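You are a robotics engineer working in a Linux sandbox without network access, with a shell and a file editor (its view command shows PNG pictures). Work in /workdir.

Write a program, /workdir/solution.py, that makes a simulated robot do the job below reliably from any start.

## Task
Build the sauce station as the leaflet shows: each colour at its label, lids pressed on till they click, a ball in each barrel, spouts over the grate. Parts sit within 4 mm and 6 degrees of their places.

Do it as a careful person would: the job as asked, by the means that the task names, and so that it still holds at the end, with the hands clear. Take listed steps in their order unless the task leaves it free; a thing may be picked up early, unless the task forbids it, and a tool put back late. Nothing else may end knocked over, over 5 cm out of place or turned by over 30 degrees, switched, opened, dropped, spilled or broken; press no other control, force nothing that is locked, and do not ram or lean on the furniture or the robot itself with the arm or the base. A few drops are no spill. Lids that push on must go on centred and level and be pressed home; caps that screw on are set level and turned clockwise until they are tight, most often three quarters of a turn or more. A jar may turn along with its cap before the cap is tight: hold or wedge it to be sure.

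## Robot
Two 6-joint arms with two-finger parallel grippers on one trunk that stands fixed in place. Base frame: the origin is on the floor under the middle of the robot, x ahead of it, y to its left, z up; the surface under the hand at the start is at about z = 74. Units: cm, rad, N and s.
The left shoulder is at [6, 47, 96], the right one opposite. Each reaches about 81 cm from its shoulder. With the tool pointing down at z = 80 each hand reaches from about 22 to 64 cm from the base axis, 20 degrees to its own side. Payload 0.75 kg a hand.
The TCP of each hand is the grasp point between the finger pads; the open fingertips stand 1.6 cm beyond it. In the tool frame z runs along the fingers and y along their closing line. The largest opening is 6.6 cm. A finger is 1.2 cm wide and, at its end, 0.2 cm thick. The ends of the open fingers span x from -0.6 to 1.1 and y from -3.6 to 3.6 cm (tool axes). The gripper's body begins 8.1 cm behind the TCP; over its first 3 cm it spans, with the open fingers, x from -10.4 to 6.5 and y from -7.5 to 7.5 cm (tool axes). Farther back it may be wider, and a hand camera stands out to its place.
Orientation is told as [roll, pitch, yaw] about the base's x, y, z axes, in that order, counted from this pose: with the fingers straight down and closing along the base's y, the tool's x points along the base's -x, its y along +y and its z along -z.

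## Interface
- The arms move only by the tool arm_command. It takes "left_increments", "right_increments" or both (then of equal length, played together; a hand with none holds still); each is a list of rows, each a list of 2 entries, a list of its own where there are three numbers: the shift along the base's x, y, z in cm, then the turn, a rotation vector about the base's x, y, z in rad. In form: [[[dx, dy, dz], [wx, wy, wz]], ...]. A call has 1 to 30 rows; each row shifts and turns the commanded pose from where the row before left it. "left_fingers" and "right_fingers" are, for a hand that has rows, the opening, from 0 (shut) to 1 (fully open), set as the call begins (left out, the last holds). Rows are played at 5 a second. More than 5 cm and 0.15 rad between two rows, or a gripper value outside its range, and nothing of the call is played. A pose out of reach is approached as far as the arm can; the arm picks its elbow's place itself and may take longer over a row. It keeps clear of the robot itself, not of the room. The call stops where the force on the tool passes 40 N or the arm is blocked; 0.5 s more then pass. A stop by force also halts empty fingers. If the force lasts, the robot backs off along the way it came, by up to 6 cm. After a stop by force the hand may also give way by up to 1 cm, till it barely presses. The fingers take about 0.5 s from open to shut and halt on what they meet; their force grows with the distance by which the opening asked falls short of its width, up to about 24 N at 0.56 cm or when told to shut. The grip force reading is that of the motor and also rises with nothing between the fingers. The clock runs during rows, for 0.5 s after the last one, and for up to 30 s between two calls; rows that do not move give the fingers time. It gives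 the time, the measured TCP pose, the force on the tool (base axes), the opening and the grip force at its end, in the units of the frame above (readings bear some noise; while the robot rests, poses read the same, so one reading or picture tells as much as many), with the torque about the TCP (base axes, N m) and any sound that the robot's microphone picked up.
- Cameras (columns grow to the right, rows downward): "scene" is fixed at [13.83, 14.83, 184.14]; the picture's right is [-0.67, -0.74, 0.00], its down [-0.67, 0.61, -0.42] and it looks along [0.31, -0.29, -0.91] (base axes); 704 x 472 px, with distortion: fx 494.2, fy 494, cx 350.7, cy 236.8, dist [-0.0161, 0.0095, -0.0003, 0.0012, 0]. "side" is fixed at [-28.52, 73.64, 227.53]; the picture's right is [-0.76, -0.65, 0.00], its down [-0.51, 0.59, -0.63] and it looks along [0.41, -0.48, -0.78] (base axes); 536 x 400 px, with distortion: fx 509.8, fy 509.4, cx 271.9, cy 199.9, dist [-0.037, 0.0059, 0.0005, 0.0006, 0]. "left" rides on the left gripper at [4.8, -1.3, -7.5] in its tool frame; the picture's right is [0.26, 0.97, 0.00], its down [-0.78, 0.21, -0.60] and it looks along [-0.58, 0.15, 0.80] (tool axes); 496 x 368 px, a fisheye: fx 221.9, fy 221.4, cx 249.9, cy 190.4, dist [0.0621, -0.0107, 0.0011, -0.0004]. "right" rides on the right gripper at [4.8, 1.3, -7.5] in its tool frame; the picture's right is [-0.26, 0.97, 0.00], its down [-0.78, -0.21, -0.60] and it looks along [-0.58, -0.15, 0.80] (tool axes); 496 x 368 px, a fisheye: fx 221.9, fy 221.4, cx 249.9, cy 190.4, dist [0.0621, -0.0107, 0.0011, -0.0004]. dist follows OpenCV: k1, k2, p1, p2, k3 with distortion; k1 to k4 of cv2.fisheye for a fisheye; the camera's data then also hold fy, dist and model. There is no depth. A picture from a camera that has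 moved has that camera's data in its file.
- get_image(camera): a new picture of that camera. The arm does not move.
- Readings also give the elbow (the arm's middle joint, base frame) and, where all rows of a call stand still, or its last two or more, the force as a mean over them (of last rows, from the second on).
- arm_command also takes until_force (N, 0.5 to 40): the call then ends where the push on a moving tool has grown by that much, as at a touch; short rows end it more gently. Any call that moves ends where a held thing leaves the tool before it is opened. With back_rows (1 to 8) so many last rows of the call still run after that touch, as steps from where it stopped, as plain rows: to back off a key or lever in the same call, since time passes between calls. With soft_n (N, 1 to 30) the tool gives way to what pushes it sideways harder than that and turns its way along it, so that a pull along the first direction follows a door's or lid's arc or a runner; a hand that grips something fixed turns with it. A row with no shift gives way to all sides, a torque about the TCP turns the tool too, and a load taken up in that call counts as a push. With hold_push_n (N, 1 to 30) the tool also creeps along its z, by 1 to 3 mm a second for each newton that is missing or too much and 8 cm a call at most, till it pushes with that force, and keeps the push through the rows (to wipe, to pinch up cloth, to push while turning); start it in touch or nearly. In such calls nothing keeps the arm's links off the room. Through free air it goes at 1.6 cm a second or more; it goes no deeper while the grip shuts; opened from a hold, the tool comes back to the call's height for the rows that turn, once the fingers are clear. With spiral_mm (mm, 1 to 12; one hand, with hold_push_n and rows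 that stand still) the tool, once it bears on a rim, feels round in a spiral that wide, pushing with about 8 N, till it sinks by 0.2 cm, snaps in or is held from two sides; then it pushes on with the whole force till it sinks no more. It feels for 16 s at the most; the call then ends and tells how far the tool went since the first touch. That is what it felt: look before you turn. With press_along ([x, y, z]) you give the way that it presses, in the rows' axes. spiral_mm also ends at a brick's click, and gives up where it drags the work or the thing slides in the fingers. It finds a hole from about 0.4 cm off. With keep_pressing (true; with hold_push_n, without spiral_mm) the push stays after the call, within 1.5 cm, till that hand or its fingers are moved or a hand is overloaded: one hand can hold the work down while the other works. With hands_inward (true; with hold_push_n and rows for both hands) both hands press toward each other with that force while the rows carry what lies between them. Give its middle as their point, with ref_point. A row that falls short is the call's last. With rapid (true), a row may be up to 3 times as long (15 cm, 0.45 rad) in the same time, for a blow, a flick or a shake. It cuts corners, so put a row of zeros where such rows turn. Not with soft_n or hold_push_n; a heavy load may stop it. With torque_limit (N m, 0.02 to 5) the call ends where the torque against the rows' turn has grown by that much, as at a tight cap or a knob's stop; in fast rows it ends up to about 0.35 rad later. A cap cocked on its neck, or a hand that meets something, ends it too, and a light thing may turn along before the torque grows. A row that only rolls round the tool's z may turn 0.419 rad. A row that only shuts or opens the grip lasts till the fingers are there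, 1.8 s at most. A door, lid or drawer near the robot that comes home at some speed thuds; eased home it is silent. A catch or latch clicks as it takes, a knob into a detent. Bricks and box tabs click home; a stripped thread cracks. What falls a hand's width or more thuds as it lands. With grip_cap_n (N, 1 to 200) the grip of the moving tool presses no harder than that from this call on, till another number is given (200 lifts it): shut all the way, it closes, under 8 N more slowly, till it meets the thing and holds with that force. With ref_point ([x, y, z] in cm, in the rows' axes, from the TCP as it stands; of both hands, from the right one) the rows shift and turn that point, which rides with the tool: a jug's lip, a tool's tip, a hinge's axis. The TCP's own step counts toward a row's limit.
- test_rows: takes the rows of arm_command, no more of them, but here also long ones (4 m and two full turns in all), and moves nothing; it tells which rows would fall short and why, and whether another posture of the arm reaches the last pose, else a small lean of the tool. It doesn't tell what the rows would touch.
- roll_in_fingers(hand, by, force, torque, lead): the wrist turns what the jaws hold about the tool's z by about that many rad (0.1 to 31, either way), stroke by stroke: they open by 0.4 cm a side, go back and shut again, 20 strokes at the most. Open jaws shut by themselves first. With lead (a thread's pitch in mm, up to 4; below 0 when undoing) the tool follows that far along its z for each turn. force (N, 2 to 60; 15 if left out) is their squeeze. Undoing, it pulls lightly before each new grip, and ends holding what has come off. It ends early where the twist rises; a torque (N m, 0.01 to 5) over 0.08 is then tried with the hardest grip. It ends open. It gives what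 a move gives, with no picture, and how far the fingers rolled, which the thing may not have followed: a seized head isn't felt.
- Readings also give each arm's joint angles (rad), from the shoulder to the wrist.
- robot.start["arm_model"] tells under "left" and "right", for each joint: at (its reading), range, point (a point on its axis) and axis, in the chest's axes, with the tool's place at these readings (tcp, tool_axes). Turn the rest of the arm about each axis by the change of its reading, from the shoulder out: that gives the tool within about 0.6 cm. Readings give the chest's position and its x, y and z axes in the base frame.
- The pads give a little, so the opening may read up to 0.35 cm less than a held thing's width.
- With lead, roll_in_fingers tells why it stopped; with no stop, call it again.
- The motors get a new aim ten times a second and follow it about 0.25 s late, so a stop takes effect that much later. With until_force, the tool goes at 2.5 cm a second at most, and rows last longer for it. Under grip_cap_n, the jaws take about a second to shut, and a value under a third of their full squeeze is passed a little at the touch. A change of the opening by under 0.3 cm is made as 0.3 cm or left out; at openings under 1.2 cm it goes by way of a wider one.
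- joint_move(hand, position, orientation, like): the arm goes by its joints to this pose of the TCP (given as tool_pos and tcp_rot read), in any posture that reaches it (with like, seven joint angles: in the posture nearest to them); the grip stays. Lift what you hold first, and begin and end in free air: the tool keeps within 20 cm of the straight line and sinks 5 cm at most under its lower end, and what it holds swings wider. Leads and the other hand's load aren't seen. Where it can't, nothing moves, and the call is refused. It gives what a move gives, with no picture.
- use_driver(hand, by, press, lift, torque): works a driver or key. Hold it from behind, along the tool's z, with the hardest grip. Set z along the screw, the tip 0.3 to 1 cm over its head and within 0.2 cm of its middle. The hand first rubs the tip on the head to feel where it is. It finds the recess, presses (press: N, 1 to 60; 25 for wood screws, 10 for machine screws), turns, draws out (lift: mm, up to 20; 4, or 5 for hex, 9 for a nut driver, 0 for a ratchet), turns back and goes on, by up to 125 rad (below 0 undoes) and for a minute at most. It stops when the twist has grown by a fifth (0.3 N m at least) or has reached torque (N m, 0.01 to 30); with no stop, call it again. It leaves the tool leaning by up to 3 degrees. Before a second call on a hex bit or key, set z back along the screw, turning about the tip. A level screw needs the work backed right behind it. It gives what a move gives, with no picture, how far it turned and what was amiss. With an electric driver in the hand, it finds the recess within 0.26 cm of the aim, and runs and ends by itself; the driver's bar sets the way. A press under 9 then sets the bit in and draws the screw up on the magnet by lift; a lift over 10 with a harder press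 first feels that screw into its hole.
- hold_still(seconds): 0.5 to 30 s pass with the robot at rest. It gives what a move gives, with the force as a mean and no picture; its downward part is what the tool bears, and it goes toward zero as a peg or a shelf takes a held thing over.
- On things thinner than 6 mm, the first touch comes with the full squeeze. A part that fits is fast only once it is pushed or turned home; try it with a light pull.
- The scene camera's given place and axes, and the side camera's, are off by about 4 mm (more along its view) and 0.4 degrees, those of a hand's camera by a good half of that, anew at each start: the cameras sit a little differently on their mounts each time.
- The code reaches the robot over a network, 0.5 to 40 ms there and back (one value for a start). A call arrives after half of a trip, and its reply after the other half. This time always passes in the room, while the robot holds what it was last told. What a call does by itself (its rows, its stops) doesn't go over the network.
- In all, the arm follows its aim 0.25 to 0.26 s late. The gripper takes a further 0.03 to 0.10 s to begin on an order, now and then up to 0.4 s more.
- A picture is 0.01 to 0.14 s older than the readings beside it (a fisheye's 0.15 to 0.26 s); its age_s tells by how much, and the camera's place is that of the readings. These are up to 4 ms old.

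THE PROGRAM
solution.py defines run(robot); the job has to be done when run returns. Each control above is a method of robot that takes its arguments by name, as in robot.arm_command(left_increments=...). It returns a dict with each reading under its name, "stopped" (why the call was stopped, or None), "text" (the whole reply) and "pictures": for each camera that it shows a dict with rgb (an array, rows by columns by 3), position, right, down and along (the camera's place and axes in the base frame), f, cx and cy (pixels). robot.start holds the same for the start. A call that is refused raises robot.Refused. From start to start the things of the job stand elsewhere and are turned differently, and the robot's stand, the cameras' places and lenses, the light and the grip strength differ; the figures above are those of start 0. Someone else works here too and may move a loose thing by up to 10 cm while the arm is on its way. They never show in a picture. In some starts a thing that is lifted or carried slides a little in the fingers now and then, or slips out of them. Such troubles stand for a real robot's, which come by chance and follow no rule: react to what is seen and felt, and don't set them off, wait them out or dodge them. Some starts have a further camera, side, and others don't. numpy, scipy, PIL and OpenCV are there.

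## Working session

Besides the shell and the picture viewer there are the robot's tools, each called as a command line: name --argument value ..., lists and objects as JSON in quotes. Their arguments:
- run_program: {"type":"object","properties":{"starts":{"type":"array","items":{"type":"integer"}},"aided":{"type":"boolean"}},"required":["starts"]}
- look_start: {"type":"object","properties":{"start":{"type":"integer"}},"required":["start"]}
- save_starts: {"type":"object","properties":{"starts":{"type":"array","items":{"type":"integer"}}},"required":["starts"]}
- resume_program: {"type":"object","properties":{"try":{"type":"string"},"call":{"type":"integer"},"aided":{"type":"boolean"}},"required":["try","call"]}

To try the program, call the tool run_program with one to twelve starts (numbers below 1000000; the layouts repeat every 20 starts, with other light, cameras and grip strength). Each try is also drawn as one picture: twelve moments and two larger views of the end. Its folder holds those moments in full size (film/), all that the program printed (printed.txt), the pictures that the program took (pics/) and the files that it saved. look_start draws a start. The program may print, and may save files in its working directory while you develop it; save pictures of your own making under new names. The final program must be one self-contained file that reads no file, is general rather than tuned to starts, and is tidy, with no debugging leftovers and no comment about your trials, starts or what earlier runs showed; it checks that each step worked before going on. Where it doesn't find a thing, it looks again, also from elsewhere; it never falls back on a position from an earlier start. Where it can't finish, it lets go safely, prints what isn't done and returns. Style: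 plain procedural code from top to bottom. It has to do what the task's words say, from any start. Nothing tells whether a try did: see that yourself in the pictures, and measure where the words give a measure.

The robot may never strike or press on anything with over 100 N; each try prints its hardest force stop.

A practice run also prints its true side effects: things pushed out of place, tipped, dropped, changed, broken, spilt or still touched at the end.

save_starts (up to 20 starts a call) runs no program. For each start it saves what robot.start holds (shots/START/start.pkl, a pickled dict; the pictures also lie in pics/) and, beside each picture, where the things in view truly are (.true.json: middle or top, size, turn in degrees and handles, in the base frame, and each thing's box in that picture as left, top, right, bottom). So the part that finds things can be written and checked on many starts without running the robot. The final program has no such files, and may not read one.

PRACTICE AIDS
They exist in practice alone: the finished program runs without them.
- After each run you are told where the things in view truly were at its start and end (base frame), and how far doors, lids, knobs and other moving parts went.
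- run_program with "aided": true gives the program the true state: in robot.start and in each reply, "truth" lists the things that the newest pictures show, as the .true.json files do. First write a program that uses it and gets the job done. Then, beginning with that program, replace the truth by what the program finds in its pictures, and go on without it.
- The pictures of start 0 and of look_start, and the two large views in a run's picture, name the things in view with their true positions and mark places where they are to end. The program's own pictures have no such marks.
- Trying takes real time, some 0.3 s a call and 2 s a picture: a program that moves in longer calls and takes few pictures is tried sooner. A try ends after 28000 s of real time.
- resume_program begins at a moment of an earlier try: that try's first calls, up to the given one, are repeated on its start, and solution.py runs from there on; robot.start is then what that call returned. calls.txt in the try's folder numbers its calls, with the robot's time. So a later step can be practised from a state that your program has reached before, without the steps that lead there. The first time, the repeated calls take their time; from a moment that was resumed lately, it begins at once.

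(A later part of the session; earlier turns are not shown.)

```bash
cd /workdir && cat src/h_slide.py src/i_job.py
```

```text
# ---------------------------------------------------------------- sliding the station within reach of both arms

# Places on the table are complex numbers here, and the station's turn is a unit complex number.
HOLES = np.array([(hole - 1) * HOLE_PITCH + 1j * HOLE_Y for hole in range(3)])
OUTLINE = np.array([x + 1j * y for x in np.linspace(-BLOCK_X, BLOCK_X, 5) for y in (APRON_FRONT, BLOCK_BACK)])
BALANCE, FRICTION_RADIUS = 2j, 11.0
PEG, PEG_PLAY, PEG_REACH = np.array([0.2, 0, -0.8]), 1.5, 66.0


def flat(name):
    frame = where(name)
    return complex(*frame[:2, 3]), np.exp(1j * yaw_of(frame))


def reach_of(hand, places):
    return abs(places - complex(*SHOULDER[hand][:2]))


def dragged(place, turn, peg, shift):
    """Where the station gets to when a point of it is drawn a short way."""
    lever = turn * (peg - BALANCE)
    after = turn * np.exp(1j * (lever.conj() * shift).imag / (FRICTION_RADIUS ** 2 + abs(lever) ** 2))
    return place + (turn - after) * peg + shift, after


def room_round(place, turn):
    """How far the station is from the trays, and from the table's near edge, which runs just before them."""
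    points, room, edge = place[:, None] + turn[:, None] * OUTLINE, 99.0, 99.0
    for tray, left, right, near, far in (("jar tray", -JAR_TRAY_X, JAR_TRAY_X, JAR_TRAY_NEAR, JAR_TRAY_FAR),
                                         ("pump tray", PUMP_TRAY_LEFT, PUMP_TRAY_RIGHT, PUMP_TRAY_NEAR, PUMP_TRAY_FAR)):
        origin, axis = flat(tray)
        local = (points - origin) / axis
        room = np.minimum(room, np.max([left - local.real, local.real - right, near - local.imag, local.imag - far], 0).min(1))
        edge = min(edge, (origin + axis * ((left + right) / 2 + 1j * near)).real - 1.5)
    return room, points.real.min(1) - edge


def awkwardness(place, turn):
    """How badly a place of the station suits the work of both arms."""
    holes = place[:, None] + turn[:, None] * HOLES
    room, edge = room_round(place, turn)
    excess = [reach_of("left", holes).max(1) - 68.5, reach_of("right", holes).max(1) - 65.5,
              0.25 * (abs(np.angle(turn * np.exp(0.75j), deg=True)) - 40), 1.5 * (0.5 - room), -1.5 * edge]
    return sum(np.hypot(np.maximum(part, 0), 1.5) - 1.5 for part in excess)


def plan_strokes():
    """The first of the strokes that best bring the station into reach, as (hole, shift); None if none pays."""
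    place, turn = (np.array([part]) for part in flat("station"))
    spent, first, best = np.zeros(1), None, (awkwardness(place, turn)[0], None)
    least_room = min(0.4, room_round(place, turn)[0][0] - 0.2)
    ways = np.exp(2j * np.pi * np.arange(20) / 20)
    for _ in range(6):
        source, hole, way = (part.ravel() for part in np.meshgrid(range(len(place)), range(3), ways))
        place, turn, ends = place[source], turn[source], []
        usable = {hand: reach_of(hand, place + turn * HOLES[hole]) < PEG_REACH for hand in HANDS}
        for length in range(1, 15):
            place, turn = dragged(place, turn, HOLES[hole], way)
            room, edge = room_round(place, turn)
            for hand in HANDS:
                usable[hand] &= (reach_of(hand, place + turn * HOLES[hole]) < PEG_REACH) & (room > least_room) & (edge > -3.5)
            keep = usable["left"] | usable["right"]
            if length in (2, 3, 5, 7, 10, 14):
                stroke = np.c_[hole, length * way] if first is None else first[source]
                ends.append((place[keep], turn[keep], spent[source][keep] + 0.7 + 0.03 * length, stroke[keep]))
        place, turn, spent, first = (np.concatenate(part) for part in zip(*ends))
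        if not len(place):
            break
        cost = spent + awkwardness(place, turn)
        order = np.argsort(cost)
        cells = np.c_[np.round(place[order] / 2), np.round(np.angle(turn[order]) / 0.12)]
        order = order[np.sort(np.unique(np.c_[cells.real, cells.imag], axis=0, return_index=True)[1])[:70]]
        if cost[order[0]] < best[0]:
            best = (cost[order[0]], (int(first[order[0], 0].real), first[order[0], 1]))
        place, turn, spent, first = place[order], turn[order], spent[order], first[order]
    return best[1]


def peg_pose(hand, point, tilt):
    """The tool pose at which the shut fingers pass through this point of a hole's mouth."""
    turn = tool_turn(bearing(hand, point), tilt)
    return pose(point - turn @ PEG, turn)


def pull(robot, hand, start, way, lengths, tilt):
    """Leads the fingers along a line; the soft joints' aims lead by a level pull that grows with what they fall short."""
    arm, force = ARMS[hand], 5 * way
    for length in lengths:
        wanted = posture(hand, peg_pose(hand, start + length * way, tilt))
        aim = wanted + joint_torques(hand, wanted, start + length * way, force) / STIFFNESS
        play(robot, hand, np.linspace(arm["aim"], aim - expected_lag(hand, wanted, np.sign(wanted - arm["joints"])), 5)[1:], rest=1)
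        short = (true_pose(hand, wanted) - where(hand))[:3, 3]
        force = force + 3.5 * short * (1, 1, 0) * (length > PEG_PLAY)
        note("drag", length, short, force, arm["force"])  #dev
        if np.linalg.norm(force) > 24 or short[2] < -1.3:
            break
    play(robot, hand, np.linspace(arm["aim"], arm["joints"] - expected_lag(hand, arm["joints"], np.zeros(6)), 5)[1:])


def drag(robot, hand, hole, shift):
    """Puts the shut fingers into a hole of the station and draws it along."""
    mouth = np.array([HOLES[hole].real, HOLES[hole].imag, BLOCK_TOP])
    start, way = apply(where("station"), mouth), np.array([shift.real, shift.imag, 0]) / abs(shift)
    lengths = np.linspace(0, abs(shift) + PEG_PLAY, 3 + int(abs(shift) / 2))
    tilts = [tilt for tilt in TILTS[2:] if all(joints_for(hand, peg_pose(hand, start + length * way + (0, 0, lift), tilt - 0.1)) is not None
                                               for length in lengths[[0, -1]] for lift in (0, 6))]
    expect(tilts, "the station is out of reach")
    travel(robot, OTHER[hand], home(OTHER[hand]), FULL_WIDTH)
    travel(robot, hand, raised(hand, posture(hand, peg_pose(hand, start, tilts[0])), 8), FULL_WIDTH)
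    expect(shows(look(robot, hand), "station"), "the station is not where it was")
    start = apply(where("station"), mouth)
    glide(robot, hand, peg_pose(hand, start + (0, 0, 4), tilts[0]), 0.8, 0)
    glide(robot, hand, peg_pose(hand, start, tilts[0]), 0.8)
    with suppress(Mishap):
        pull(robot, hand, start, way, [*lengths[1:], lengths[-1]], tilts[0])
    moved = apply(where(hand), PEG) - start - PEG_PLAY * way
    glide(robot, hand, shifted(where(hand), (0, 0, 1) - 0.9 * way), 0.7, free=False)
    rise(robot, hand, 8)

    place, turn = flat("station")
    for _ in range(10):
        place, turn = dragged(place, turn, HOLES[hole], complex(*moved[:2]) / 10)
    put("station", "table", flat_pose(place.real, place.imag, 0, np.angle(turn)), spread(1.0, 0, 0, 5))
    note("dragged", hand, hole, np.round(shift, 1), np.degrees(tilts[0]), moved, np.round(place, 1), np.angle(turn, deg=True))  #dev


def find_station(robot, hand):
    """Looks at the station from a hand and, where that does not show it, from the scene camera."""
    for eye in (hand, OTHER[hand], hand):
        view = show(robot, eye, apply(where("station"), [(0, 0, BLOCK_TOP)]), 0.9, 24)
        if view and not shows(view, "station") and search(view, "station", where("station")[:3, 3], 12, 0.42):
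            observe(view)
        if view and shows(view, "station"):
            note("station", match(view, "station"), np.round(flat("station")[0], 1), np.angle(flat("station")[1], deg=True))  #dev
            return
        search(overview(robot), "station", where("station")[:3, 3], 20, 0.3)
    raise Mishap("the station cannot be found")


def bring_station_near(robot):
    hand = "right"
    for _ in range(16):
        find_station(robot, hand)
        stroke = plan_strokes()
        if stroke is None:
            break
        place, turn = flat("station")
        hand = min(HANDS, key=lambda hand: reach_of(hand, place + turn * HOLES[stroke[0]] + np.array([0, stroke[1]])).max())
        try:
            drag(robot, hand, *stroke)
        except Mishap as mishap:
            note("MISHAP", mishap)  #dev
            rise(robot, hand, 6)
            unsettle("station")
    note("slid", awkwardness(*(np.array([part]) for part in flat("station")))[0])  #dev


# ---------------------------------------------------------------- building

STEPS = (("grate", "right"), ("jar", "left"), ("lid", "left"), ("barrel", "right"),
         ("ball", "left"), ("spring", "right"), ("plunger", "right"))
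# What a part goes into, the height of that thing's mouth, and how far the part's foot sinks below it.
SEATS = {"grate": ("station", APRON_TOP, APRON_TOP - RECESS_FLOOR), "jar": ("station", BLOCK_TOP, BLOCK_TOP - HOLE_FLOOR),
         "lid": ("jar", JAR_TOP, LID_RIM), "barrel": ("lid", LID_TOP, FLANGE_LOW), "ball": ("barrel", BARREL_TOP, -0.25),
         "spring": ("barrel", BARREL_TOP, BARREL_TOP - FLANGE_HIGH),
         "plunger": ("barrel", BARREL_TOP, BARREL_TOP - FLANGE_HIGH - SPRING_TOP + HEAD_LOW)}
GRATE_ROLL, PRESS_WIDTH, PRESS_TIP = 0.28, 3.9, np.array([0.75, 0, FINGERTIP])
BUILT = {}


def seat(kind, hole):
    """The thing that a part goes into, and the middle of its mouth in that thing's frame."""
    base, height, _ = SEATS[kind]
    if base != "station":
        return BUILT[base, hole], np.array([0, 0, height])
    return base, np.array([(hole - 1) * HOLE_PITCH, HOLE_Y if kind == "jar" else (RECESS_FRONT + RECESS_BACK) / 2, height])


def over_seat(kind, hole, gap, turn=0.0):
    """A part's pose with its foot so far above the mouth; the grate is rolled away from the block."""
    base, mouth = seat(kind, hole)
    frame = flat_pose(*(apply(where(base), mouth) + (0, 0, gap)), yaw_of(where("station")))
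    if kind == "grate":
        frame = frame @ pose((0, -GRATE_Y, 0.2), spin(0, GRATE_ROLL)) @ pose((0, GRATE_Y, 0))
    return frame @ flat_pose(0, 0, 0, turn)


def hover_gap(kind):
    return 4.2 if kind == "plunger" else 2.0


def offset(name, hole, gap):
    """How far a part's foot is from where it should be at this height over the mouth."""
    return where(name)[:3, 3] - over_seat(NODES[name]["kind"], hole, gap)[:3, 3]


def tool_for(name, frame):
    return frame @ inverse(NODES[name]["pose"])


def holds(hand, name):
    return -0.6 < ARMS[hand]["width"] - GRIPS[NODES[name]["kind"]][2] < 0.4


def let_fall(name):
    """Notes that a part is loose again, probably under where it last was."""
    frame = where(name)
    frame = flat_pose(*frame[:2, 3], ground(frame[None, :3, 3])[0], yaw_of(frame))
    put(name, "table", inverse(where("table")) @ frame, STANDING[NODES[name]["kind"]])


def seek(robot, hand, name):
    """Looks for a loose part from several sides, and over the whole table where that fails."""
    least_match = LEAST_MATCH[NODES[name]["kind"]]
    for eye, down, distance, aside in ((hand, 1.1, 24, 0), (hand, 0.8, 28, 0.7), (OTHER[hand], 0.8, 28, 0), (hand, 0.9, 24, -0.7)) * 2:
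        place = apply(where(name), middle_of(NODES[name]["kind"]))
        view = show(robot, eye, place[None], down, distance, bearing(eye, place) + aside)
        if view:
            review(view)
            if NODES[name]["sure"] or search(view, name, place, 16, least_match + 0.1):
                return
        if eye != hand:
            search(overview(robot), name, where("station")[:3, 3], 45, least_match)
            NODES[name]["sure"] = False
    raise Mishap(f"the {NODES[name]['kind']} cannot be found")


def fetch(robot, hand, name, hole, colour):
    """Takes a part from where it stands and lifts it clear."""
    kind, planned = NODES[name]["kind"], where(name)
    sink, height = SEATS[kind][2], GRIPS[kind][0]
    hold, cost = plan_grip(hand, name, over_seat(kind, hole, -sink), sink + hover_gap(kind))
    note("plan", name, cost, np.degrees(np.pi - lean_of(hold)))  #dev
    expect(np.isfinite(cost), f"the {kind} is out of reach")
    above = SHAPES[kind]["edges"][:, 2].max() - height + 2.2
    travel(robot, hand, raised(hand, posture(hand, planned @ hold), above + 3), FULL_WIDTH)
    for last in (False, True):
        view = look(robot, hand)
        review(view)
        if kind == "grate" and not last and search(view, name, where(name)[:3, 3], 4, LEAST_MATCH[kind]):
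            observe(view)
        note("before", name, match(view, name))  #dev
        NODES[name]["sure"] = shows(view, name)
        expect(NODES[name]["sure"] and np.linalg.norm((where(name) - planned)[:3, 3]) < 2, f"the {kind} is not where it was")
        if kind in ("grate", "plunger"):
            expect(np.linalg.norm(turn_between(planned, where(name))) < 0.2, f"the {kind} has turned")
        goal = pose(where(name)[:3, 3], (where(name) if kind in ("grate", "plunger") else planned)[:3, :3]) @ hold
        if not last:
            glide(robot, hand, shifted(goal, (0, 0, above)), width=opening(kind, 1.2))
    expect(colour is None or by_colour(kind)[colour] == name, f"the {kind} has another colour")
    settle(robot, hand, shifted(goal, (0, 0, above)), (0, 0, 0), 0.18, 2)
    glide(robot, hand, goal, 0.9, opening(kind, 0.8))
    note("down", (where(hand) - goal)[:3, 3])  #dev
    expect(np.linalg.norm((where(hand) - goal)[:3, 3]) < 1.1, f"the fingers do not get round the {kind}")
    settle(robot, hand, goal, (0, 0, 0), 0.12, 3)
    note("at grip", (inverse(goal) @ where(hand))[:3, 3])  #dev
    expect(np.linalg.norm((where(hand) - goal)[:3, 3]) < 0.55, f"the fingers do not get round the {kind}")
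    play(robot, hand, [], 0, rest=6)
    note("grip", kind, ARMS[hand]["width"])  #dev
    expect(holds(hand, name), f"the fingers missed the {kind}")
    held = inverse(where(hand)) @ where(name)
    put(name, hand, shifted(held, (0, -apply(held, (0, 0, height))[1], 0)), spread(0.15, 0.12, 0, 0))
    swing(name, 1.5)
    rise(robot, hand, 6)
    unsettle("jar tray" if kind in ("jar", "lid", "ball") else "pump tray", 0.2)
    view = look(robot, hand)
    note("lifted", name, match(view, name), ARMS[hand]["width"])  #dev
    expect(holds(hand, name), f"the {kind} slipped out")


def line_up(robot, hand, name, hole, turn):
    """Brings a held part to just over its seat, under the eyes of both hands."""
    kind = NODES[name]["kind"]
    loosen(name, spread(0.08, 0.08, 0, 0))
    swing(name, 2)
    for attempt in range(7):
        views = [look(robot, camera) for camera in HANDS]
        miss, lean = offset(name, hole, 0.5), turn_between(where(name), over_seat(kind, hole, 0, turn))
        note("align", miss, np.degrees(lean), [match(view, name) for view in views], [match(view, "station") for view in views])  #dev
        expect(holds(hand, name), f"the {kind} slipped out")
        expect(any(shows(view, "station") for view in views), "the station is not where it was")
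        if kind != "ball" and not any(shows(view, name) for view in views):
            unsettle(name, 2)
        elif attempt and np.hypot(*miss[:2]) < 0.06 + 0.015 * attempt and abs(miss[2]) < 0.45 and np.hypot(*lean[:2]) < 0.035:
            return
        else:
            if np.hypot(*miss[:2]) > 0.5 and miss[2] > 0.5:
                glide(robot, hand, tool_for(name, over_seat(kind, hole, 0.5 + miss[2], turn)), 0.8)
            settle(robot, hand, tool_for(name, over_seat(kind, hole, 0.5, turn)), NODES[name]["pose"][:3, 3], 0.06, 3)
    raise Mishap(f"the {kind} cannot be lined up")


def lower(robot, hand, name, hole, turn):
    """Lowers a part into its seat in stages, and checks at each that it has not caught."""
    kind = NODES[name]["kind"]
    sink = SEATS[kind][2]
    for depth, step in [(1.2, 0.4), (sink, 0.8)] if sink > 2 else [(sink, 0.3)]:
        beyond = 0.25 if depth == sink and kind != "ball" else 0
        glide(robot, hand, tool_for(name, over_seat(kind, hole, -depth - beyond, turn)), step, free=False)
        loosen(name, spread(0.03, 0.2, 0, 0))
        swing(name, 1.5)
        view = look(robot, OTHER[hand])
        miss = offset(name, hole, -depth)
        note("lowered", depth, miss, np.degrees(lean_of(where(name))), match(view, name))  #dev
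        expect(holds(hand, name), f"the {kind} slipped out")
        expect(miss[2] < (0.45 if depth == sink else 0.8) and np.hypot(*miss[:2]) < 0.45, f"the {kind} does not go in")


def inspect(robot, hand, name, hole):
    """Whether a part is seen in its seat; looks from other sides before it says no."""
    kind = NODES[name]["kind"]
    top = apply(where(name), [(0, 0, SHAPES[kind]["edges"][:, 2].max())])
    for aside in (None, 0.6, -0.6):
        views = [look(robot, eye) if aside is None else show(robot, eye, top, 0.8, 20, bearing(eye, top[0]) + aside) for eye in HANDS]
        base, mouth = seat(kind, hole)
        miss = (inverse(where(base)) @ where(name))[:3, 3] - mouth + (0, 0, SEATS[kind][2])
        note("placed", name, [view and match(view, name) for view in views], miss, np.degrees(lean_of(where(name))),  #dev
             np.degrees(wrap(yaw_of(where(name)) - yaw_of(where("station")))))  #dev
        if any(view and shows(view, name) for view in views):
            return np.hypot(*miss[:2]) < 0.5 and abs(miss[2]) < 0.4
    return False


def place(robot, hand, name, hole):
    """Carries a held part to its seat, lines it up, lowers it, lets go and checks it."""
    kind = NODES[name]["kind"]
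    sink, top = SEATS[kind][2], hover_gap(kind)
    turns = [0.0] if kind == "plunger" else [0.0, np.pi] if kind == "grate" else AROUND
    costs = posture_costs(hand, [tool_for(name, over_seat(kind, hole, -sink, turn)) for turn in turns], opening(kind, 0.4), (0, 2.5, sink + top))
    note("place", name, hole, costs.min())  #dev
    expect(np.isfinite(costs.min()), f"the {kind}'s seat is out of reach")
    turn = turns[costs.argmin()]
    postures = [posture(hand, tool_for(name, over_seat(kind, hole, gap, turn))) for gap in (0.5, top, -sink)]
    sights = apply(over_seat(kind, hole, 0.5), np.r_[ring(GRIPS[kind][2] / 2, 0, 10)[:, :3], ring(0.8, 1.5, 6)[:, :3]])
    show(robot, OTHER[hand], sights, 0.55, 17, None, postures + [raised(hand, postures[2], 6)])
    travel(robot, hand, posture(hand, tool_for(name, over_seat(kind, hole, top, turn))))
    line_up(robot, hand, name, hole, turn)
    HEARD.clear()
    lower(robot, hand, name, hole, turn)
    play(robot, hand, [], opening(kind, 0.4), rest=4)
    base, mouth = seat(kind, hole)
    put(name, base, flat_pose(*(mouth - (0, 0, sink)), yaw_of(inverse(where(base)) @ where(name))),
        spread(0.12, 0.15, 1, 4 * (kind in YAW_STEPS)))
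    NODES[name]["lost"] = kind == "ball"
    unsettle("station", 0.1)
    rise(robot, hand, 4)
    rise(robot, hand, 2, FULL_WIDTH)
    if kind != "ball" and not inspect(robot, hand, name, hole):
        let_fall(name)
        raise Mishap(f"the {kind} is not in its seat")
    BUILT[kind, hole] = name


def press_lid(robot, hand, name):
    """Presses on a lid with both fingertips, harder and harder, until it clicks."""
    arm, top = ARMS[hand], apply(where(name), (0, 0, LID_TOP))
    turns = [tool_turn(bearing(hand, top) + aside, tilt) for aside in (0, -0.3, 0.3) for tilt in TILTS[2:]]
    costs = posture_costs(hand, [pose(top + (0, 0, 0.3) - turn @ PRESS_TIP, turn) for turn in turns], PRESS_WIDTH, (0, 2.5, 4))
    costs += [2 * (np.pi - lean_of(turn)) ** 2 for turn in turns]
    expect(np.isfinite(costs.min()), "the lid is out of reach")
    turn = turns[costs.argmin()]
    travel(robot, hand, posture(hand, pose(top + (0, 0, 2.5) - turn @ PRESS_TIP, turn)), PRESS_WIDTH)
    expect(any([shows(look(robot, camera), name) for camera in HANDS]), "the lid is not where it was")
    top = apply(where(name), (0, 0, LID_TOP))
    settle(robot, hand, pose(top + (0, 0, 0.5) - turn @ PRESS_TIP, turn), PRESS_TIP, 0.12, 3)
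    touch = posture(hand, pose(top - turn @ PRESS_TIP, turn))
    torque = joint_torques(hand, touch, top, (0, 0, -1))
    rest = touch - expected_lag(hand, touch, np.sign(torque))
    for force in (3, 9, 15, 21, 27):
        play(robot, hand, np.linspace(arm["aim"], rest + force * torque / STIFFNESS, 5)[1:])
        slide = apply(where(hand), PRESS_TIP) - top
        note("press", force, slide, arm["force"], " ".join(HEARD))  #dev
        if "snap" in HEARD and force > 12 or np.linalg.norm(slide) > 1.0:
            break
    play(robot, hand, np.linspace(arm["aim"], rest, 6)[1:])
    unsettle("station", 0.2)
    rise(robot, hand, 4)
    expect("snap" in HEARD, "the lid does not click")
    loosen(name, spread(0.1, 0.15, 0.5, 0))  #dev
    rise(robot, hand, 2, FULL_WIDTH)  #dev
    inspect(robot, hand, name, [h for (k, h), n in BUILT.items() if n == name][0])  #dev


def recover(robot, hand):
    """Takes the hand clear after a mishap, and notes what it has lost."""
    for name in carried(hand):
        if not holds(hand, name):
            let_fall(name)
    if not carried(hand) and ARMS[hand]["width"] < FULL_WIDTH - 0.3:
        play(robot, hand, [], min(ARMS[hand]["width"] + 1.0, FULL_WIDTH), rest=3)
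    over_station = [name for name in carried(hand) if np.linalg.norm((where(name) - where("station"))[:2, 3]) < 14]
    rise(robot, hand, 3 + sum(max(SEATS[NODES[name]["kind"]][2], 0) for name in over_station))
    for name in FURNITURE:
        unsettle(name, 0.3)


def part_for(hand, kind, hole, colour):
    """The part for a seat: the one that is in it or in the hand, else the one of this colour or the handiest."""
    if (kind, hole) in BUILT or carried(hand):
        return BUILT.get((kind, hole)) or carried(hand)[0]
    if colour:
        return by_colour(kind)[colour]
    loose = [name for name in things() if NODES[name]["kind"] == kind and is_loose(name)]
    return min(loose, key=lambda name: 20 * (not NODES[name]["sure"]) + plan_grip(hand, name, over_seat(kind, hole, 0), 3)[1])


def assemble(robot, hand, kind, hole, colour):
    """Puts one part into its seat, and starts afresh after a mishap."""
    trouble = None
    for _ in range(8):
        try:
            if trouble:
                recover(robot, hand)
                if "station" in str(trouble):
                    find_station(robot, OTHER[hand])
            name = part_for(hand, kind, hole, colour)
            if is_loose(name):
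                if not NODES[name]["sure"]:
                    seek(robot, hand, name)
                fetch(robot, hand, name, hole, colour)
            if (kind, hole) not in BUILT:
                place(robot, hand, name, hole)
            if kind == "lid":
                press_lid(robot, hand, name)
            return
        except Mishap as mishap:
            note("MISHAP", name, mishap)  #dev
            print("mishap", _Proxy.calls, name, str(mishap)[:90].replace("stopped in ", "").split(";")[0])  #dev
            trouble = mishap
    raise trouble


def survey(robot):
    """Finds the trays, the station and the parts."""
    for hand in HANDS:
        sync(robot, hand)
        follow(robot, hand, swing_path(ARMS[hand]["joints"], home(hand)), FULL_WIDTH)
    view = prepare(robot.get_image(camera="scene")["pictures"]["scene"], "scene")
    expect(find_furniture(view), "the trays and the station cannot be found")
    observe(view)
    lay_out_kit()
    for hand, tray, middle in (("left", "jar tray", (0, 10, 3)), ("right", "pump tray", (3, 3, 5))):
        target = apply(where(tray), [middle])
        for down, aside in ((1.1, 0), (0.8, 0.5 if hand == "left" else -0.5)):
            review(show(robot, hand, target, down, 32, bearing(hand, target[0]) + aside))
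        travel(robot, hand, home(hand))


def read_labels(robot):
    """The colour that each hole's label asks for."""
    for hand, aside in product(("right", "left"), (0, 0.5, -0.5)):
        if all(f"label {hole}" in HUES for hole in range(3)):
            break
        show(robot, hand, apply(where("station"), [(x, BLOCK_FRONT - 0.2, 5) for x in (-9, 0, 9)]), 0.6, 26,
             yaw_of(where("station")) + np.pi / 2 + aside)
    return {int(label[-1]): colour for colour, label in by_colour("label").items()}


def run(robot):
    begin(robot.start)
    BUILT.clear()
    try:
        survey(robot)
        bring_station_near(robot)
        labels = read_labels(robot)
        note(labels)  #dev
        for kind, hand in STEPS:
            holes = sorted(range(3), key=lambda hole: -np.linalg.norm(over_seat("jar", hole, 0)[:3, 3] - SHOULDER[hand]))
            for hole in [1] if kind == "grate" else holes:
                assemble(robot, hand, kind, hole, labels[hole] if kind in ("jar", "lid", "plunger") else None)
    except Mishap as mishap:
        print("Not done:", mishap)
    for hand in HANDS:
        travel(robot, hand, home(hand), FULL_WIDTH)
```

```bash
cd /workdir && cat dev/see.py dev/n.sh dev/harness.py build.py; ls dev
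```

```text
from tools import *
# see.py RUN cols size item...   item = call[:thing[:half cm[:z]]][+]   (+ draws the fitted edges)
def atcall(L,c):
    return [e for e in L['log'] if e['name']=='get_image' and e['call']>=c][0]
def tile(L,item,size):
    over=item.endswith('+'); p=item.rstrip('+').split(':'); e=atcall(L,int(p[0])); setstate(e['state']); v=picture(L,e)
    if over: v['report']=observe(v)
    own=NODES[v['camera']]['parent']; c=np.array([v['cx'],v['cy']]); h=184
    if len(p)>1:
        n=p[1].replace('_',' '); pt=apply(where(n),(0,0,float(p[3])) if len(p)>3 else middle_of(NODES[n]['kind'])); loc=apply(inverse(where(v['camera'])),pt)
        c=project(v,loc); h=v['f']*(float(p[2]) if len(p)>2 else 6)/np.linalg.norm(loc)
    s=size/2/h; M=np.array([[s,0,size/2-s*c[0]],[0,s,size/2-s*c[1]]])
    im=cv2.warpAffine((255*(v['rgb'][...,::-1]/255.)**.75).astype(np.uint8),M,(size,size),flags=cv2.INTER_CUBIC)
    if over:
        for n,ed in visible_edges(v,things()).items():
            px,nr,w,_=edge_rows(v,relative(v,n)[0],*ed[:2]); off,wo=edge_offsets(v,px,nr,.7)
            for u,o,k in zip(px@M[:,:2].T+M[:,2],off,wo): cv2.circle(im,tuple(np.round(u*16).astype(int).tolist()),16,(0,255,0) if k>.1 and abs(o)<1.1 else (255,0,255),-1,cv2.LINE_AA,4)
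    im=(im[::-1,::-1] if own else im).copy(); cv2.putText(im,f"{e['call']} {v['camera'][:1]}",(4,16),0,.55,(0,255,255),1); return im
if __name__=='__main__':
    Ls={}; run_=sys.argv[1]; ims=[]
    for it in sys.argv[4:]:
        if it[0]=='@': run_=it[1:]; continue
        if run_ not in Ls: Ls[run_]=loadrun(run_)
        ims.append(tile(Ls[run_],it,int(sys.argv[3])))
    sheet(ims,int(sys.argv[2]))
#!/bin/bash
# n.sh START from to [regex]: notes between two calls
d=$(ls -d /workdir/runs/*_start$1 | tail -1)
awk -v a=$2 -v b=$3 -F'[][]' '/^\[/{c=$2+0} c>=a&&c<=b' $d/notes.txt | grep -E "${4:-.}" | sed -E 's/([0-9]\.[0-9]{2})[0-9]+/\1/g; s/ +/ /g; s/\[ /[/g' | cut -c1-150 | tr '\n' ';' | sed 's/;\[/ [/g'; echo


# ================================================================ development only
import pickle as _pickle, time as _time, traceback as _tb, copy as _copy
LOG = []
_T0 = _time.time()
_main = run
_out = []
def _state():
    return _copy.deepcopy(dict(NODES=NODES, ARMS=ARMS, FILTER={"cov": FILTER["cov"].astype(np.float32)}))
def note(*a):
    s = " ".join(np.array2string(np.asarray(x), precision=2, suppress_small=True, max_line_width=200) if isinstance(x, (np.ndarray, np.floating, float)) else str([None if y is None else round(float(y), 2) for y in x]) if isinstance(x, list) else str(x) for x in a)
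    _out.append(f"[{_Proxy.calls}] {s}")
class _Proxy:
    calls = 0
    def __init__(self, robot): self._r = robot; self.start = robot.start; self.Refused = robot.Refused
    def __getattr__(self, name):
        f = getattr(self._r, name)
        def g(**kw):
            st = _state() if name == "get_image" else {h: _copy.deepcopy(ARMS[h]) for h in ARMS}
            r = f(**kw); _Proxy.calls += 1
            keep = {k: v for k, v in r.items() if k != "pictures"}
            if name == "get_image": keep["pictures"] = {c: {k: v for k, v in p.items() if k != "rgb"} for c, p in r["pictures"].items()}
            LOG.append(dict(call=_Proxy.calls, name=name, args=kw, reply=keep, state=st))
            if r.get("stopped"): note("STOPPED", r["stopped"])
            return r
        return g
def run(robot):
    np.set_printoptions(precision=2, suppress=True, linewidth=200)
    try:
        _main(_Proxy(robot))
    except Exception:
        _out.append(_tb.format_exc()); print(_tb.format_exc()[-600:])
    _pickle.dump(dict(log=LOG, start={k: v for k, v in robot.start.items() if k != "pictures"}, end=_state()), open("log.pkl", "wb"))
    open("notes.txt", "w").write("\n".join(_out) + "\n")
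    print("calls", _Proxy.calls, "real", round(_time.time() - _T0), "cpu", round(_time.process_time()))
import sys,glob,re
# build.py [final] [extra files...]: joins src/*.py; lines that end in '#dev' are left out of the final file
final='final' in sys.argv; extra=[a for a in sys.argv[1:] if a.endswith('.py')]
t=''.join(open(f).read() for f in sorted(glob.glob('src/*.py')))
if final: t=''.join(l for l in t.splitlines(True) if not l.rstrip().endswith('#dev'))
else:
    open('dev/lib.py','w').write(t+'\ndef note(*a):\n    if VERBOSE[0]: print(*a)\nVERBOSE=[False]\n')
    t+=''.join('\n'+open(f).read() for f in extra)+open('dev/harness.py').read()
if 'lib' not in sys.argv: open('solution.py','w').write(t)
compile(t,'solution.py','exec')
ba.py
ba2.py
base0.py
calls.py
crop.py
dims.py
ed.py
fit0.py
geo.py
harness.py
heard.py
kin.py
lib.py
mock.py
mont.py
moves.py
n.sh
see.py
t9.py
tools.py
x_survey.py
```

```bash
cd /workdir && for s in 81 82 83 89 99; do echo "== $s"; grep -n "ball" runs/011_start$s/notes.txt | head -40 | sed -E 's/^[0-9]+://; s/ +/ /g' | cut -c1-130 | tr '\n' ';'; echo; done; cat dev/tools.py
```

```text
== 81
[390] plan ball 2 6.08 40.;[392] missing ball 0 0.22;[392] missing ball 1 0.27;[392] missing ball 2 0.2;[392] search ball 0 left camera [0.35 0.34 0.31 0.31] [35.32 34.2 74.35];[392] search ball 1 left camera [0.44 0.38 0.33 0.31] [34.56 25.88 74.27];[392] search ball 2 left camera [0.51 0.45 0.3 0.26] [35.5 19.62 73.94];[392] before ball 2 0.51;[394] missing ball 1 0.3;[394] missing ball 2 0.12;[394] search ball 1 left camera [0.48 0.38 0.37 0.35] [34.46 32.33 74.66];[394] search ball 2 left camera [0.38 0.37 0.29 0.28] [34.29 19.11 74.33];[394] before ball 2 0.12;[394] MISHAP ball 2 the ball is not where it was;[396] plan ball 1 7.19 40.;[398] missing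 ball 0 0.35;[398] search ball 0 left camera [0.5 0.33 0.31 0.3 ] [34.91 33.59 74.12];[398] before ball 1 0.39;[400] missing ball 1 0.35;[400] search ball 1 left camera [0.72 0.49 0.29 0.28] [34.82 26.29 74.38];[400] before ball 1 0.69;[400] MISHAP ball 1 the ball is not where it was;[402] plan ball 1 6.64 40.;[406] missing ball 2 -0.03;[406] search ball 2 left camera [0.49 0.4 0.39 0.38] [32.94 8.79 75.6 ];[406] before ball 1 0.56;[408] missing ball 1 0.33;[408] search ball 1 left camera [0.49 0.42 0.42 0.41] [34.87 19.99 74.59];[408] before ball 1 0.48;[408] MISHAP ball 1 the ball is not where it was;[410] plan ball 1 5.77 40.;[414] missing ball 0 0.23;[414] search ball 0 left camera [0.39 0.35 0.35 0.31] [35.16 34.25 74.28];[414] before ball 1 0.39;[416] before ball 1 0.42;[420] grip ball 1.39;[422] lifted ball 1 0.56 1.34;[422] place ball 1 2 3.6;[438] plan ball 0 5.72 20.;[441] before ball 0 0.42;
== 82
[620] plan ball 2 6.59 50.;[622] before ball 2 0.39;[624] before ball 2 0.48;[627] grip ball 1.55;[629] lifted ball 2 0.65 1.34;[629] place ball 2 2 2.;[634] astray left {'ball 2': 0.32} -0.01;[655] plan ball 1 5.44 30.;[658] missing ball 0 0.11;[658] missing ball 1 0.25;[658] search ball 0 left camera [0.58 0.37 0.34 0.26] [39.4 21.49 74.24];[658] search ball 1 left camera [0.44 0.36 0.34 0.33] [39.16 14.83 74.31];[658] before ball 1 0.14;[658] MISHAP ball 1 the ball is not where it was;[659] plan ball 0 6.78 30.;[661] missing ball 1 0.22;[661] search ball 1 left camera [0.42 0.37 0.36 0.28] [39.19 14.77 74.19];[661] before ball 0 0.56;[663] missing ball 1 0.08;[663] search ball 1 left camera [0.35 0.31 0.29 0.28] [38.84 14.91 74.39];[663] before ball 0 0.36;[668] grip ball 0.;[668] MISHAP ball 0 the fingers missed the ball;[670] plan ball 0 6.71 30.;[672] missing ball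 0 0.03;[672] missing ball 1 0.18;[672] search ball 0 left camera [0.47 0.38 0.37 0.36] [39.6 14.62 74.22];[672] search ball 1 left camera [0.42 0.36 0.25 0.22] [39.79 21.35 74.2 ];[672] before ball 0 0.46;[672] MISHAP ball 0 the ball is not where it was;[673] plan ball 0 5.7 30.;[675] missing ball 0 0.26;[675] missing ball 1 0.2;[675] search ball 0 left camera [0.49 0.42 0.35 0.34] [39.77 20.95 74.29];[675] search ball 1 left camera [0.42 0.33 0.21 0.18] [39.54 14.31 74.23];[675] before ball 0 0.49;[675] MISHAP ball 0 the ball is not where it was;[676] plan ball 0 6.73 30.;[679] missing ball 0 0.03;[679] missing ball 1 0.32;
== 83
[296] missing ball 2 0.3;[296] search ball 2 left camera [0.35 0.31 0.3 0.29] [40.9 19.28 74.35];[298] missing ball 1 0.33;[298] search ball 1 left camera [0.36 0.34 0.31 0.22] [41.23 28.22 74.32];[521] plan ball 2 5.63 35.;[524] missing ball 0 0.3;[524] search ball 0 left camera [0.37 0.35 0.34 0.33] [40.37 33.61 74.62];[524] before ball 2 0.39;[526] before ball 2 0.37;[528] grip ball 1.38;[530] lifted ball 2 0.55 1.35;[530] place ball 2 2 2.71;[532] astray right {'ball 2': 0.12} -0.;[544] plan ball 1 4.88 15.;[546] missing ball 0 0.32;[546] search ball 0 left camera [0.39 0.33 0.32 0.23] [40.63 33.98 74.4 ];[546] before ball 1 0.51;[548] missing ball 0 0.24;[548] missing ball 1 0.34;[548] search ball 0 left camera [0.62 0.56 0.34 0.33] [40.46 33.92 74.44];[548] search ball 1 left camera [0.49 0.48 0.34 0. ] [40.91 27.47 74.51];[548] before ball 1 0.48;[550] grip ball 1.35;[552] lifted ball 1 0.68 1.35;[552] place ball 1 1 2.59;[568] plan ball 0 4.18 0.;[571] missing ball 0 0.13;[571] search ball 0 left camera [0.64 0.33 0.22 0.19] [41.02 34.46 74.45];[571] before ball 0 0.63;[573] before ball 0 0.74;[575] grip ball 1.56;[577] lifted ball 0 0.57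 1.35;[577] place ball 0 0 2.68;[588] astray right {'ball 0': 0.28} 0.05;[593] astray right {'ball 0': 0.22} 0.06;[595] astray right {'ball 0': 0.33} 0.03;
== 89
[424] missing ball 1 0.34;[424] missing ball 2 0.12;[424] search ball 1 left camera [0.41 0.37 0.27 0.24] [33.04 15.88 74.4 ];[424] search ball 2 left camera [0.49 0.48 0.46 0.41] [32.32 8.12 74.32];[426] missing ball 1 0.16;[426] search ball 1 left camera [0.56 0.56 0.53 0.39] [32.58 14.77 74.11];[477] missing ball 2 -0.;[477] search ball 2 left camera [0.57 0.33 0.27 0.25] [39.66 -1.2 80.6 ];[514] missing ball 1 0.01;[514] search ball 1 left camera [0.81 0.75 0.24 0.14] [33.24 16.55 74.37];[659] plan ball 1 6.61 40.;[662] missing ball 2 0.12;[662] search ball 2 left camera [0.35 0.28 0.22 0.18] [35.71 -1.11 80.62];[662] before ball 1 0.62;[664] before ball 1 0.41;[666] grip ball 1.65;[668] lifted ball 1 0.5 1.36;[668] place ball 1 2 2.91;[670] astray right {'ball 1': 0.33} 0.01;[696] astray right {'ball 1': 0.29} 0.11;[699] plan ball 0 5.34 25.;[702] missing ball 0 0.17;[702] missing ball 2 0.34;[702] search ball 0 left camera [0.48 0.34 0.33 0.33] [33.91 23.81 74.15];[702] search ball 2 left camera [0.53 0.41 0.34 0.19] [47.47 -1.19 80.6 ];[702] before ball 0 0.46;[704] missing ball 0 0.35;[704] search ball 0 left camera [0.38 0.3 0.17 0.16] [33.85 24.03 74.4 ];[704] before ball 0 0.35;[704] MISHAP ball 0 the ball is not where it was;[706] plan ball 2 18.41 45.;[709] missing ball 2 0.24;[709] search ball 2 left camera [0.59 0.58 0.57 0.53] [52.53 -3.01 80.74];[709] before ball 2 0.57;[709] MISHAP ball 2 the ball is not where it was;[713] missing ball 0 0.22;[713] search ball 0 left camera [0.49 0.49 0.3 0.14] [33.51 23.68 74.37];[713] plan ball 0 5.72 25.;[715] before ball 0 0.38;[717] missing ball 0 0.31;
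== 99
[408] missing ball 0 0.02;[408] search ball 0 left camera [0.7 0.21 0.15 0.13] [39.01 33.77 74.24];[410] missing ball 1 0.3;[410] search ball 1 left camera [0.16 0.07 0.07 0. ] [39.01 26.46 74.33];[556] plan ball 2 6.13 40.;[559] missing ball 1 0.15;[559] missing ball 2 0.36;[559] search ball 1 left camera [0.52 0.41 0.37 0.36] [39.41 19.89 74.16];[559] search ball 2 left camera [0.41 0.41 0.37 0.26] [38.38 19.48 74.5 ];[559] before ball 2 0.36;[559] MISHAP ball 2 the ball is not where it was;[560] plan ball 0 6.77 40.;[562] before ball 0 0.39;[564] missing ball 0 0.36;[564] search ball 0 left camera [0.46 0.41 0.34 0.31] [38.99 26.75 74.33];[564] before ball 0 0.46;[564] MISHAP ball 0 the ball is not where it was;[566] plan ball 0 6.5 40.;[568] missing ball 1 0.28;[568] search ball 1 left camera [0.45 0.3 0.17 0.15] [38.32 26.42 74.48];[568] before ball 0 0.42;[570] missing ball 1 0.18;[570] search ball 1 left camera [0.35 0.31 0.31 0.14] [39.65 27.12 74. ];[570] before ball 0 0.38;[573] grip ball 1.54;[575] lifted ball 0 0.49 1.54;[575] place ball 0 2 3.16;[581] astray right {'ball 0': 0.12} 0.29;[584] astray left {'ball 0': 0.05} 0.45;[589] astray left {'ball 0': 0.32} -0.04;[592] astray right {'ball 0': 0.35} 0.01;[595] plan ball 2 6.82 25.;[598] missing ball 1 0.06;[598] missing ball 2 0.;[598] search ball 1 left camera [0.4 0.39 0.37 0.35] [45.26 15.79 74.38];[598] search ball 2 left camera [0.45 0.4 0.37 0.37] [42.94 28.47 74.5 ];[598] before ball 2 0.;[598] MISHAP ball 2 the ball is not where it was;[601] missing ball 1 0.04;[601] missing ball 2 -0.01;
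import sys,pickle,json,glob,copy,time,os
sys.path.insert(0,'/workdir/dev')
import numpy as np, cv2
import lib
from lib import *
np.set_printoptions(precision=2,suppress=True,linewidth=220)
def rundir(r):
    return r if os.path.isdir(str(r)) else sorted(glob.glob(f'/workdir/runs/*_start{r}'))[-1]
def loadrun(r):
    d=rundir(r); L=pickle.load(open(d+'/log.pkl','rb')); L['dir']=d
    st=dict(L['start']); st['pictures']={}
    for c in('left','right','scene'):
        p=json.load(open(f'{d}/pics/000_{c}.json')); p['rgb']=cv2.imread(f'{d}/pics/000_{c}.png')[...,::-1].copy(); st['pictures'][c]=p
    fs=sorted((f for f in glob.glob(d+'/pics/*.png') if '/000_' not in f),key=lambda f:int(os.path.basename(f).split('_')[0])); gs=[e for e in L['log'] if e['name']=='get_image']
    for e,f in zip(gs[::-1],fs[::-1]): e['file']=f
    L['start']=st; return L
def picture(L,e):
    c=e['args']['camera']; p=dict(e['reply']['pictures'][c]); p['rgb']=cv2.imread(e['file'])[...,::-1].copy(); return prepare(p,c)
def getstate(): return copy.deepcopy(dict(NODES=NODES,ARMS=ARMS,FILTER=FILTER))
def setstate(s):
    s=copy.deepcopy(s)
    for k,d in(('NODES',NODES),('ARMS',ARMS),('FILTER',FILTER)): d.clear(); d.update(s[k])
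    FILTER['cov']=FILTER['cov'].astype(float)
def draw(view,names=None,s=2,crop=None,text=''):
    im=cv2.resize((255*(view['rgb'][...,::-1]/255.)**.7).astype(np.uint8),None,fx=s,fy=s,interpolation=cv2.INTER_CUBIC)
    own=NODES[view['camera']]['parent']; names=list(names or things())+([own] if own and ARMS[own]['width']>6.54 and not carried(own) else [])
    for n,e in visible_edges(view,names).items():
        px,nr,w,_=edge_rows(view,relative(view,n)[0],*e[:2]); off,wo=edge_offsets(view,px,nr,.7)
        for u,o,k in zip(px,off,wo): cv2.circle(im,tuple(np.round(((u+.5)*s-.5)*16).astype(int)),13,(0,255,0) if k>.1 and abs(o)<1.1 else (255,0,255),-1,cv2.LINE_AA,4)
    if crop is not None:
        c=(project(view,apply(inverse(where(view['camera'])),crop[0]))*s).astype(int); h=crop[1]; im=cv2.copyMakeBorder(im,2000,2000,2000,2000,0)[2000+c[1]-h:2000+c[1]+h,2000+c[0]-h:2000+c[0]+h]
    im=(im[::-1,::-1] if own else im).copy(); cv2.putText(im,text,(4,16),0,.55,(0,255,255),1); return im
def sheet(ims,cols,out='/workdir/tmp/a.png'):
    ims=[cv2.resize(i,ims[0].shape[1::-1]) for i in ims]
    while len(ims)%cols: ims.append(ims[0]*0)
    cv2.imwrite(out,np.vstack([np.hstack(ims[i:i+cols]) for i in range(0,len(ims),cols)]))
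def from_truth(T,sg=0.03):
    g=lambda n:sorted([t for t in T if n in t['name']],key=lambda t:-t['centre'][1])
    t=g('station')[0]; put('station','table',flat_pose(*t['centre'][:2],0,np.radians(t['yaw'])),spread(sg,0,0,.3),'station')
    for kind,n in(('jar tray','ball'),('pump tray','barrel')):
        b=np.array([t['centre'] for t in g(n)]); v=b[2]-b[0]
        if n=='barrel' and np.linalg.norm(b[0]+b[2]-2*b[1])>.5: b[2]=2*b[1]-b[0]; v=b[2]-b[0]
        put(kind,'table',flat_pose(*b.mean(0)[:2],0,np.arctan2(v[1],v[0])),spread(sg,0,0,.3),kind)
    def add(name,kind,tray,c,z,yaw,s): put(name,tray,inverse(where(tray))@flat_pose(c[0],c[1],z,np.radians(yaw)),s,kind)
    for i in range(3):
        add(f'jar {i}','jar','jar tray',g('jar')[i]['centre'],74.4,0,spread(.05,0,0,0))
        add(f'ball {i}','ball','jar tray',g('ball')[i]['centre'],75.22-lib.BALL_R,0,spread(.05,.05,0,0))
        put(f'lid {i}','jar tray',flat_pose((i-1)*8.4,9.5,.4),spread(1,0,0,0),'lid')
        add(f'barrel {i}','barrel','pump tray',g('barrel')[i]['centre'],74.4,0,spread(.08,0,1,0))
        add(f'spring {i}','spring','pump tray',g('spring')[i]['centre'],74.4,g('spring')[i]['yaw'],spread(.05,0,0,1))
        t=g('plunger')[i]; put(f'plunger {i}','pump tray',flat_pose((i-1)*6.6,13.7,.4),spread(.15,.05,2,3),'plunger')
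    put('grate','pump tray',flat_pose(13.9,3,.4,np.pi/2),spread(.6,0,0,2),'grate')
def replay(L,each=None,truth=True):
    begin(L['start']); first=True
    for e in L['log']:
        if e['name']!='get_image':
            old={h:ARMS[h]['joints'] for h in HANDS}; take_readings(e['reply'])
            for h in HANDS:
                d=40*np.linalg.norm(ARMS[h]['joints']-old[h])
                if d>.05: renew_slack(h,d)
        else:
            v=picture(L,e)
            if first and truth: from_truth(e['reply']['truth'])
            first=False; t=time.time(); v['report']=observe(v); v['dt']=time.time()-t
            if each: each(v,e)
def loadold(run,s):
    O=pickle.load(open(f'/workdir/runs/{run}_start{s}/log.pkl','rb')); T=json.load(open(f'/workdir/shots/{s}/pics/000_scene.true.json'))['things']; log=[]
    fs=sorted((f for f in glob.glob(f'/workdir/runs/{run}_start{s}/pics/*.png') if '/000_' not in f),key=lambda f:int(os.path.basename(f).split('_')[0]))
    for i,(tag,c,r,rd) in enumerate(O):
        log+=[dict(name='arm_command',reply=rd),dict(name='get_image',call=int(os.path.basename(fs[i])[:3]),args=dict(camera=c),file=fs[i],reply=dict(truth=T,pictures={c:{k:v for k,v in r['pictures'][c].items() if k!='rgb'}}))]
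    return dict(log=log,start=pickle.load(open(f'/workdir/shots/{s}/start.pkl','rb')))
def setdim(**k):
    for n,v in k.items(): setattr(lib,n,v)
    SHAPES.update(lib.make_shapes())
```

```bash
cd /workdir && ./py dev/see.py 81 4 300 392 392:ball_2:2.5 394:ball_2:2.5 398:ball_1:2.5 @82 622 622:ball_2:2.5 658:ball_1:2.5 663:ball_0:2.5 @99 559 559:ball_2:2.5 568:ball_0:2.5 570:ball_0:2.5
```

```text
(no output)
```

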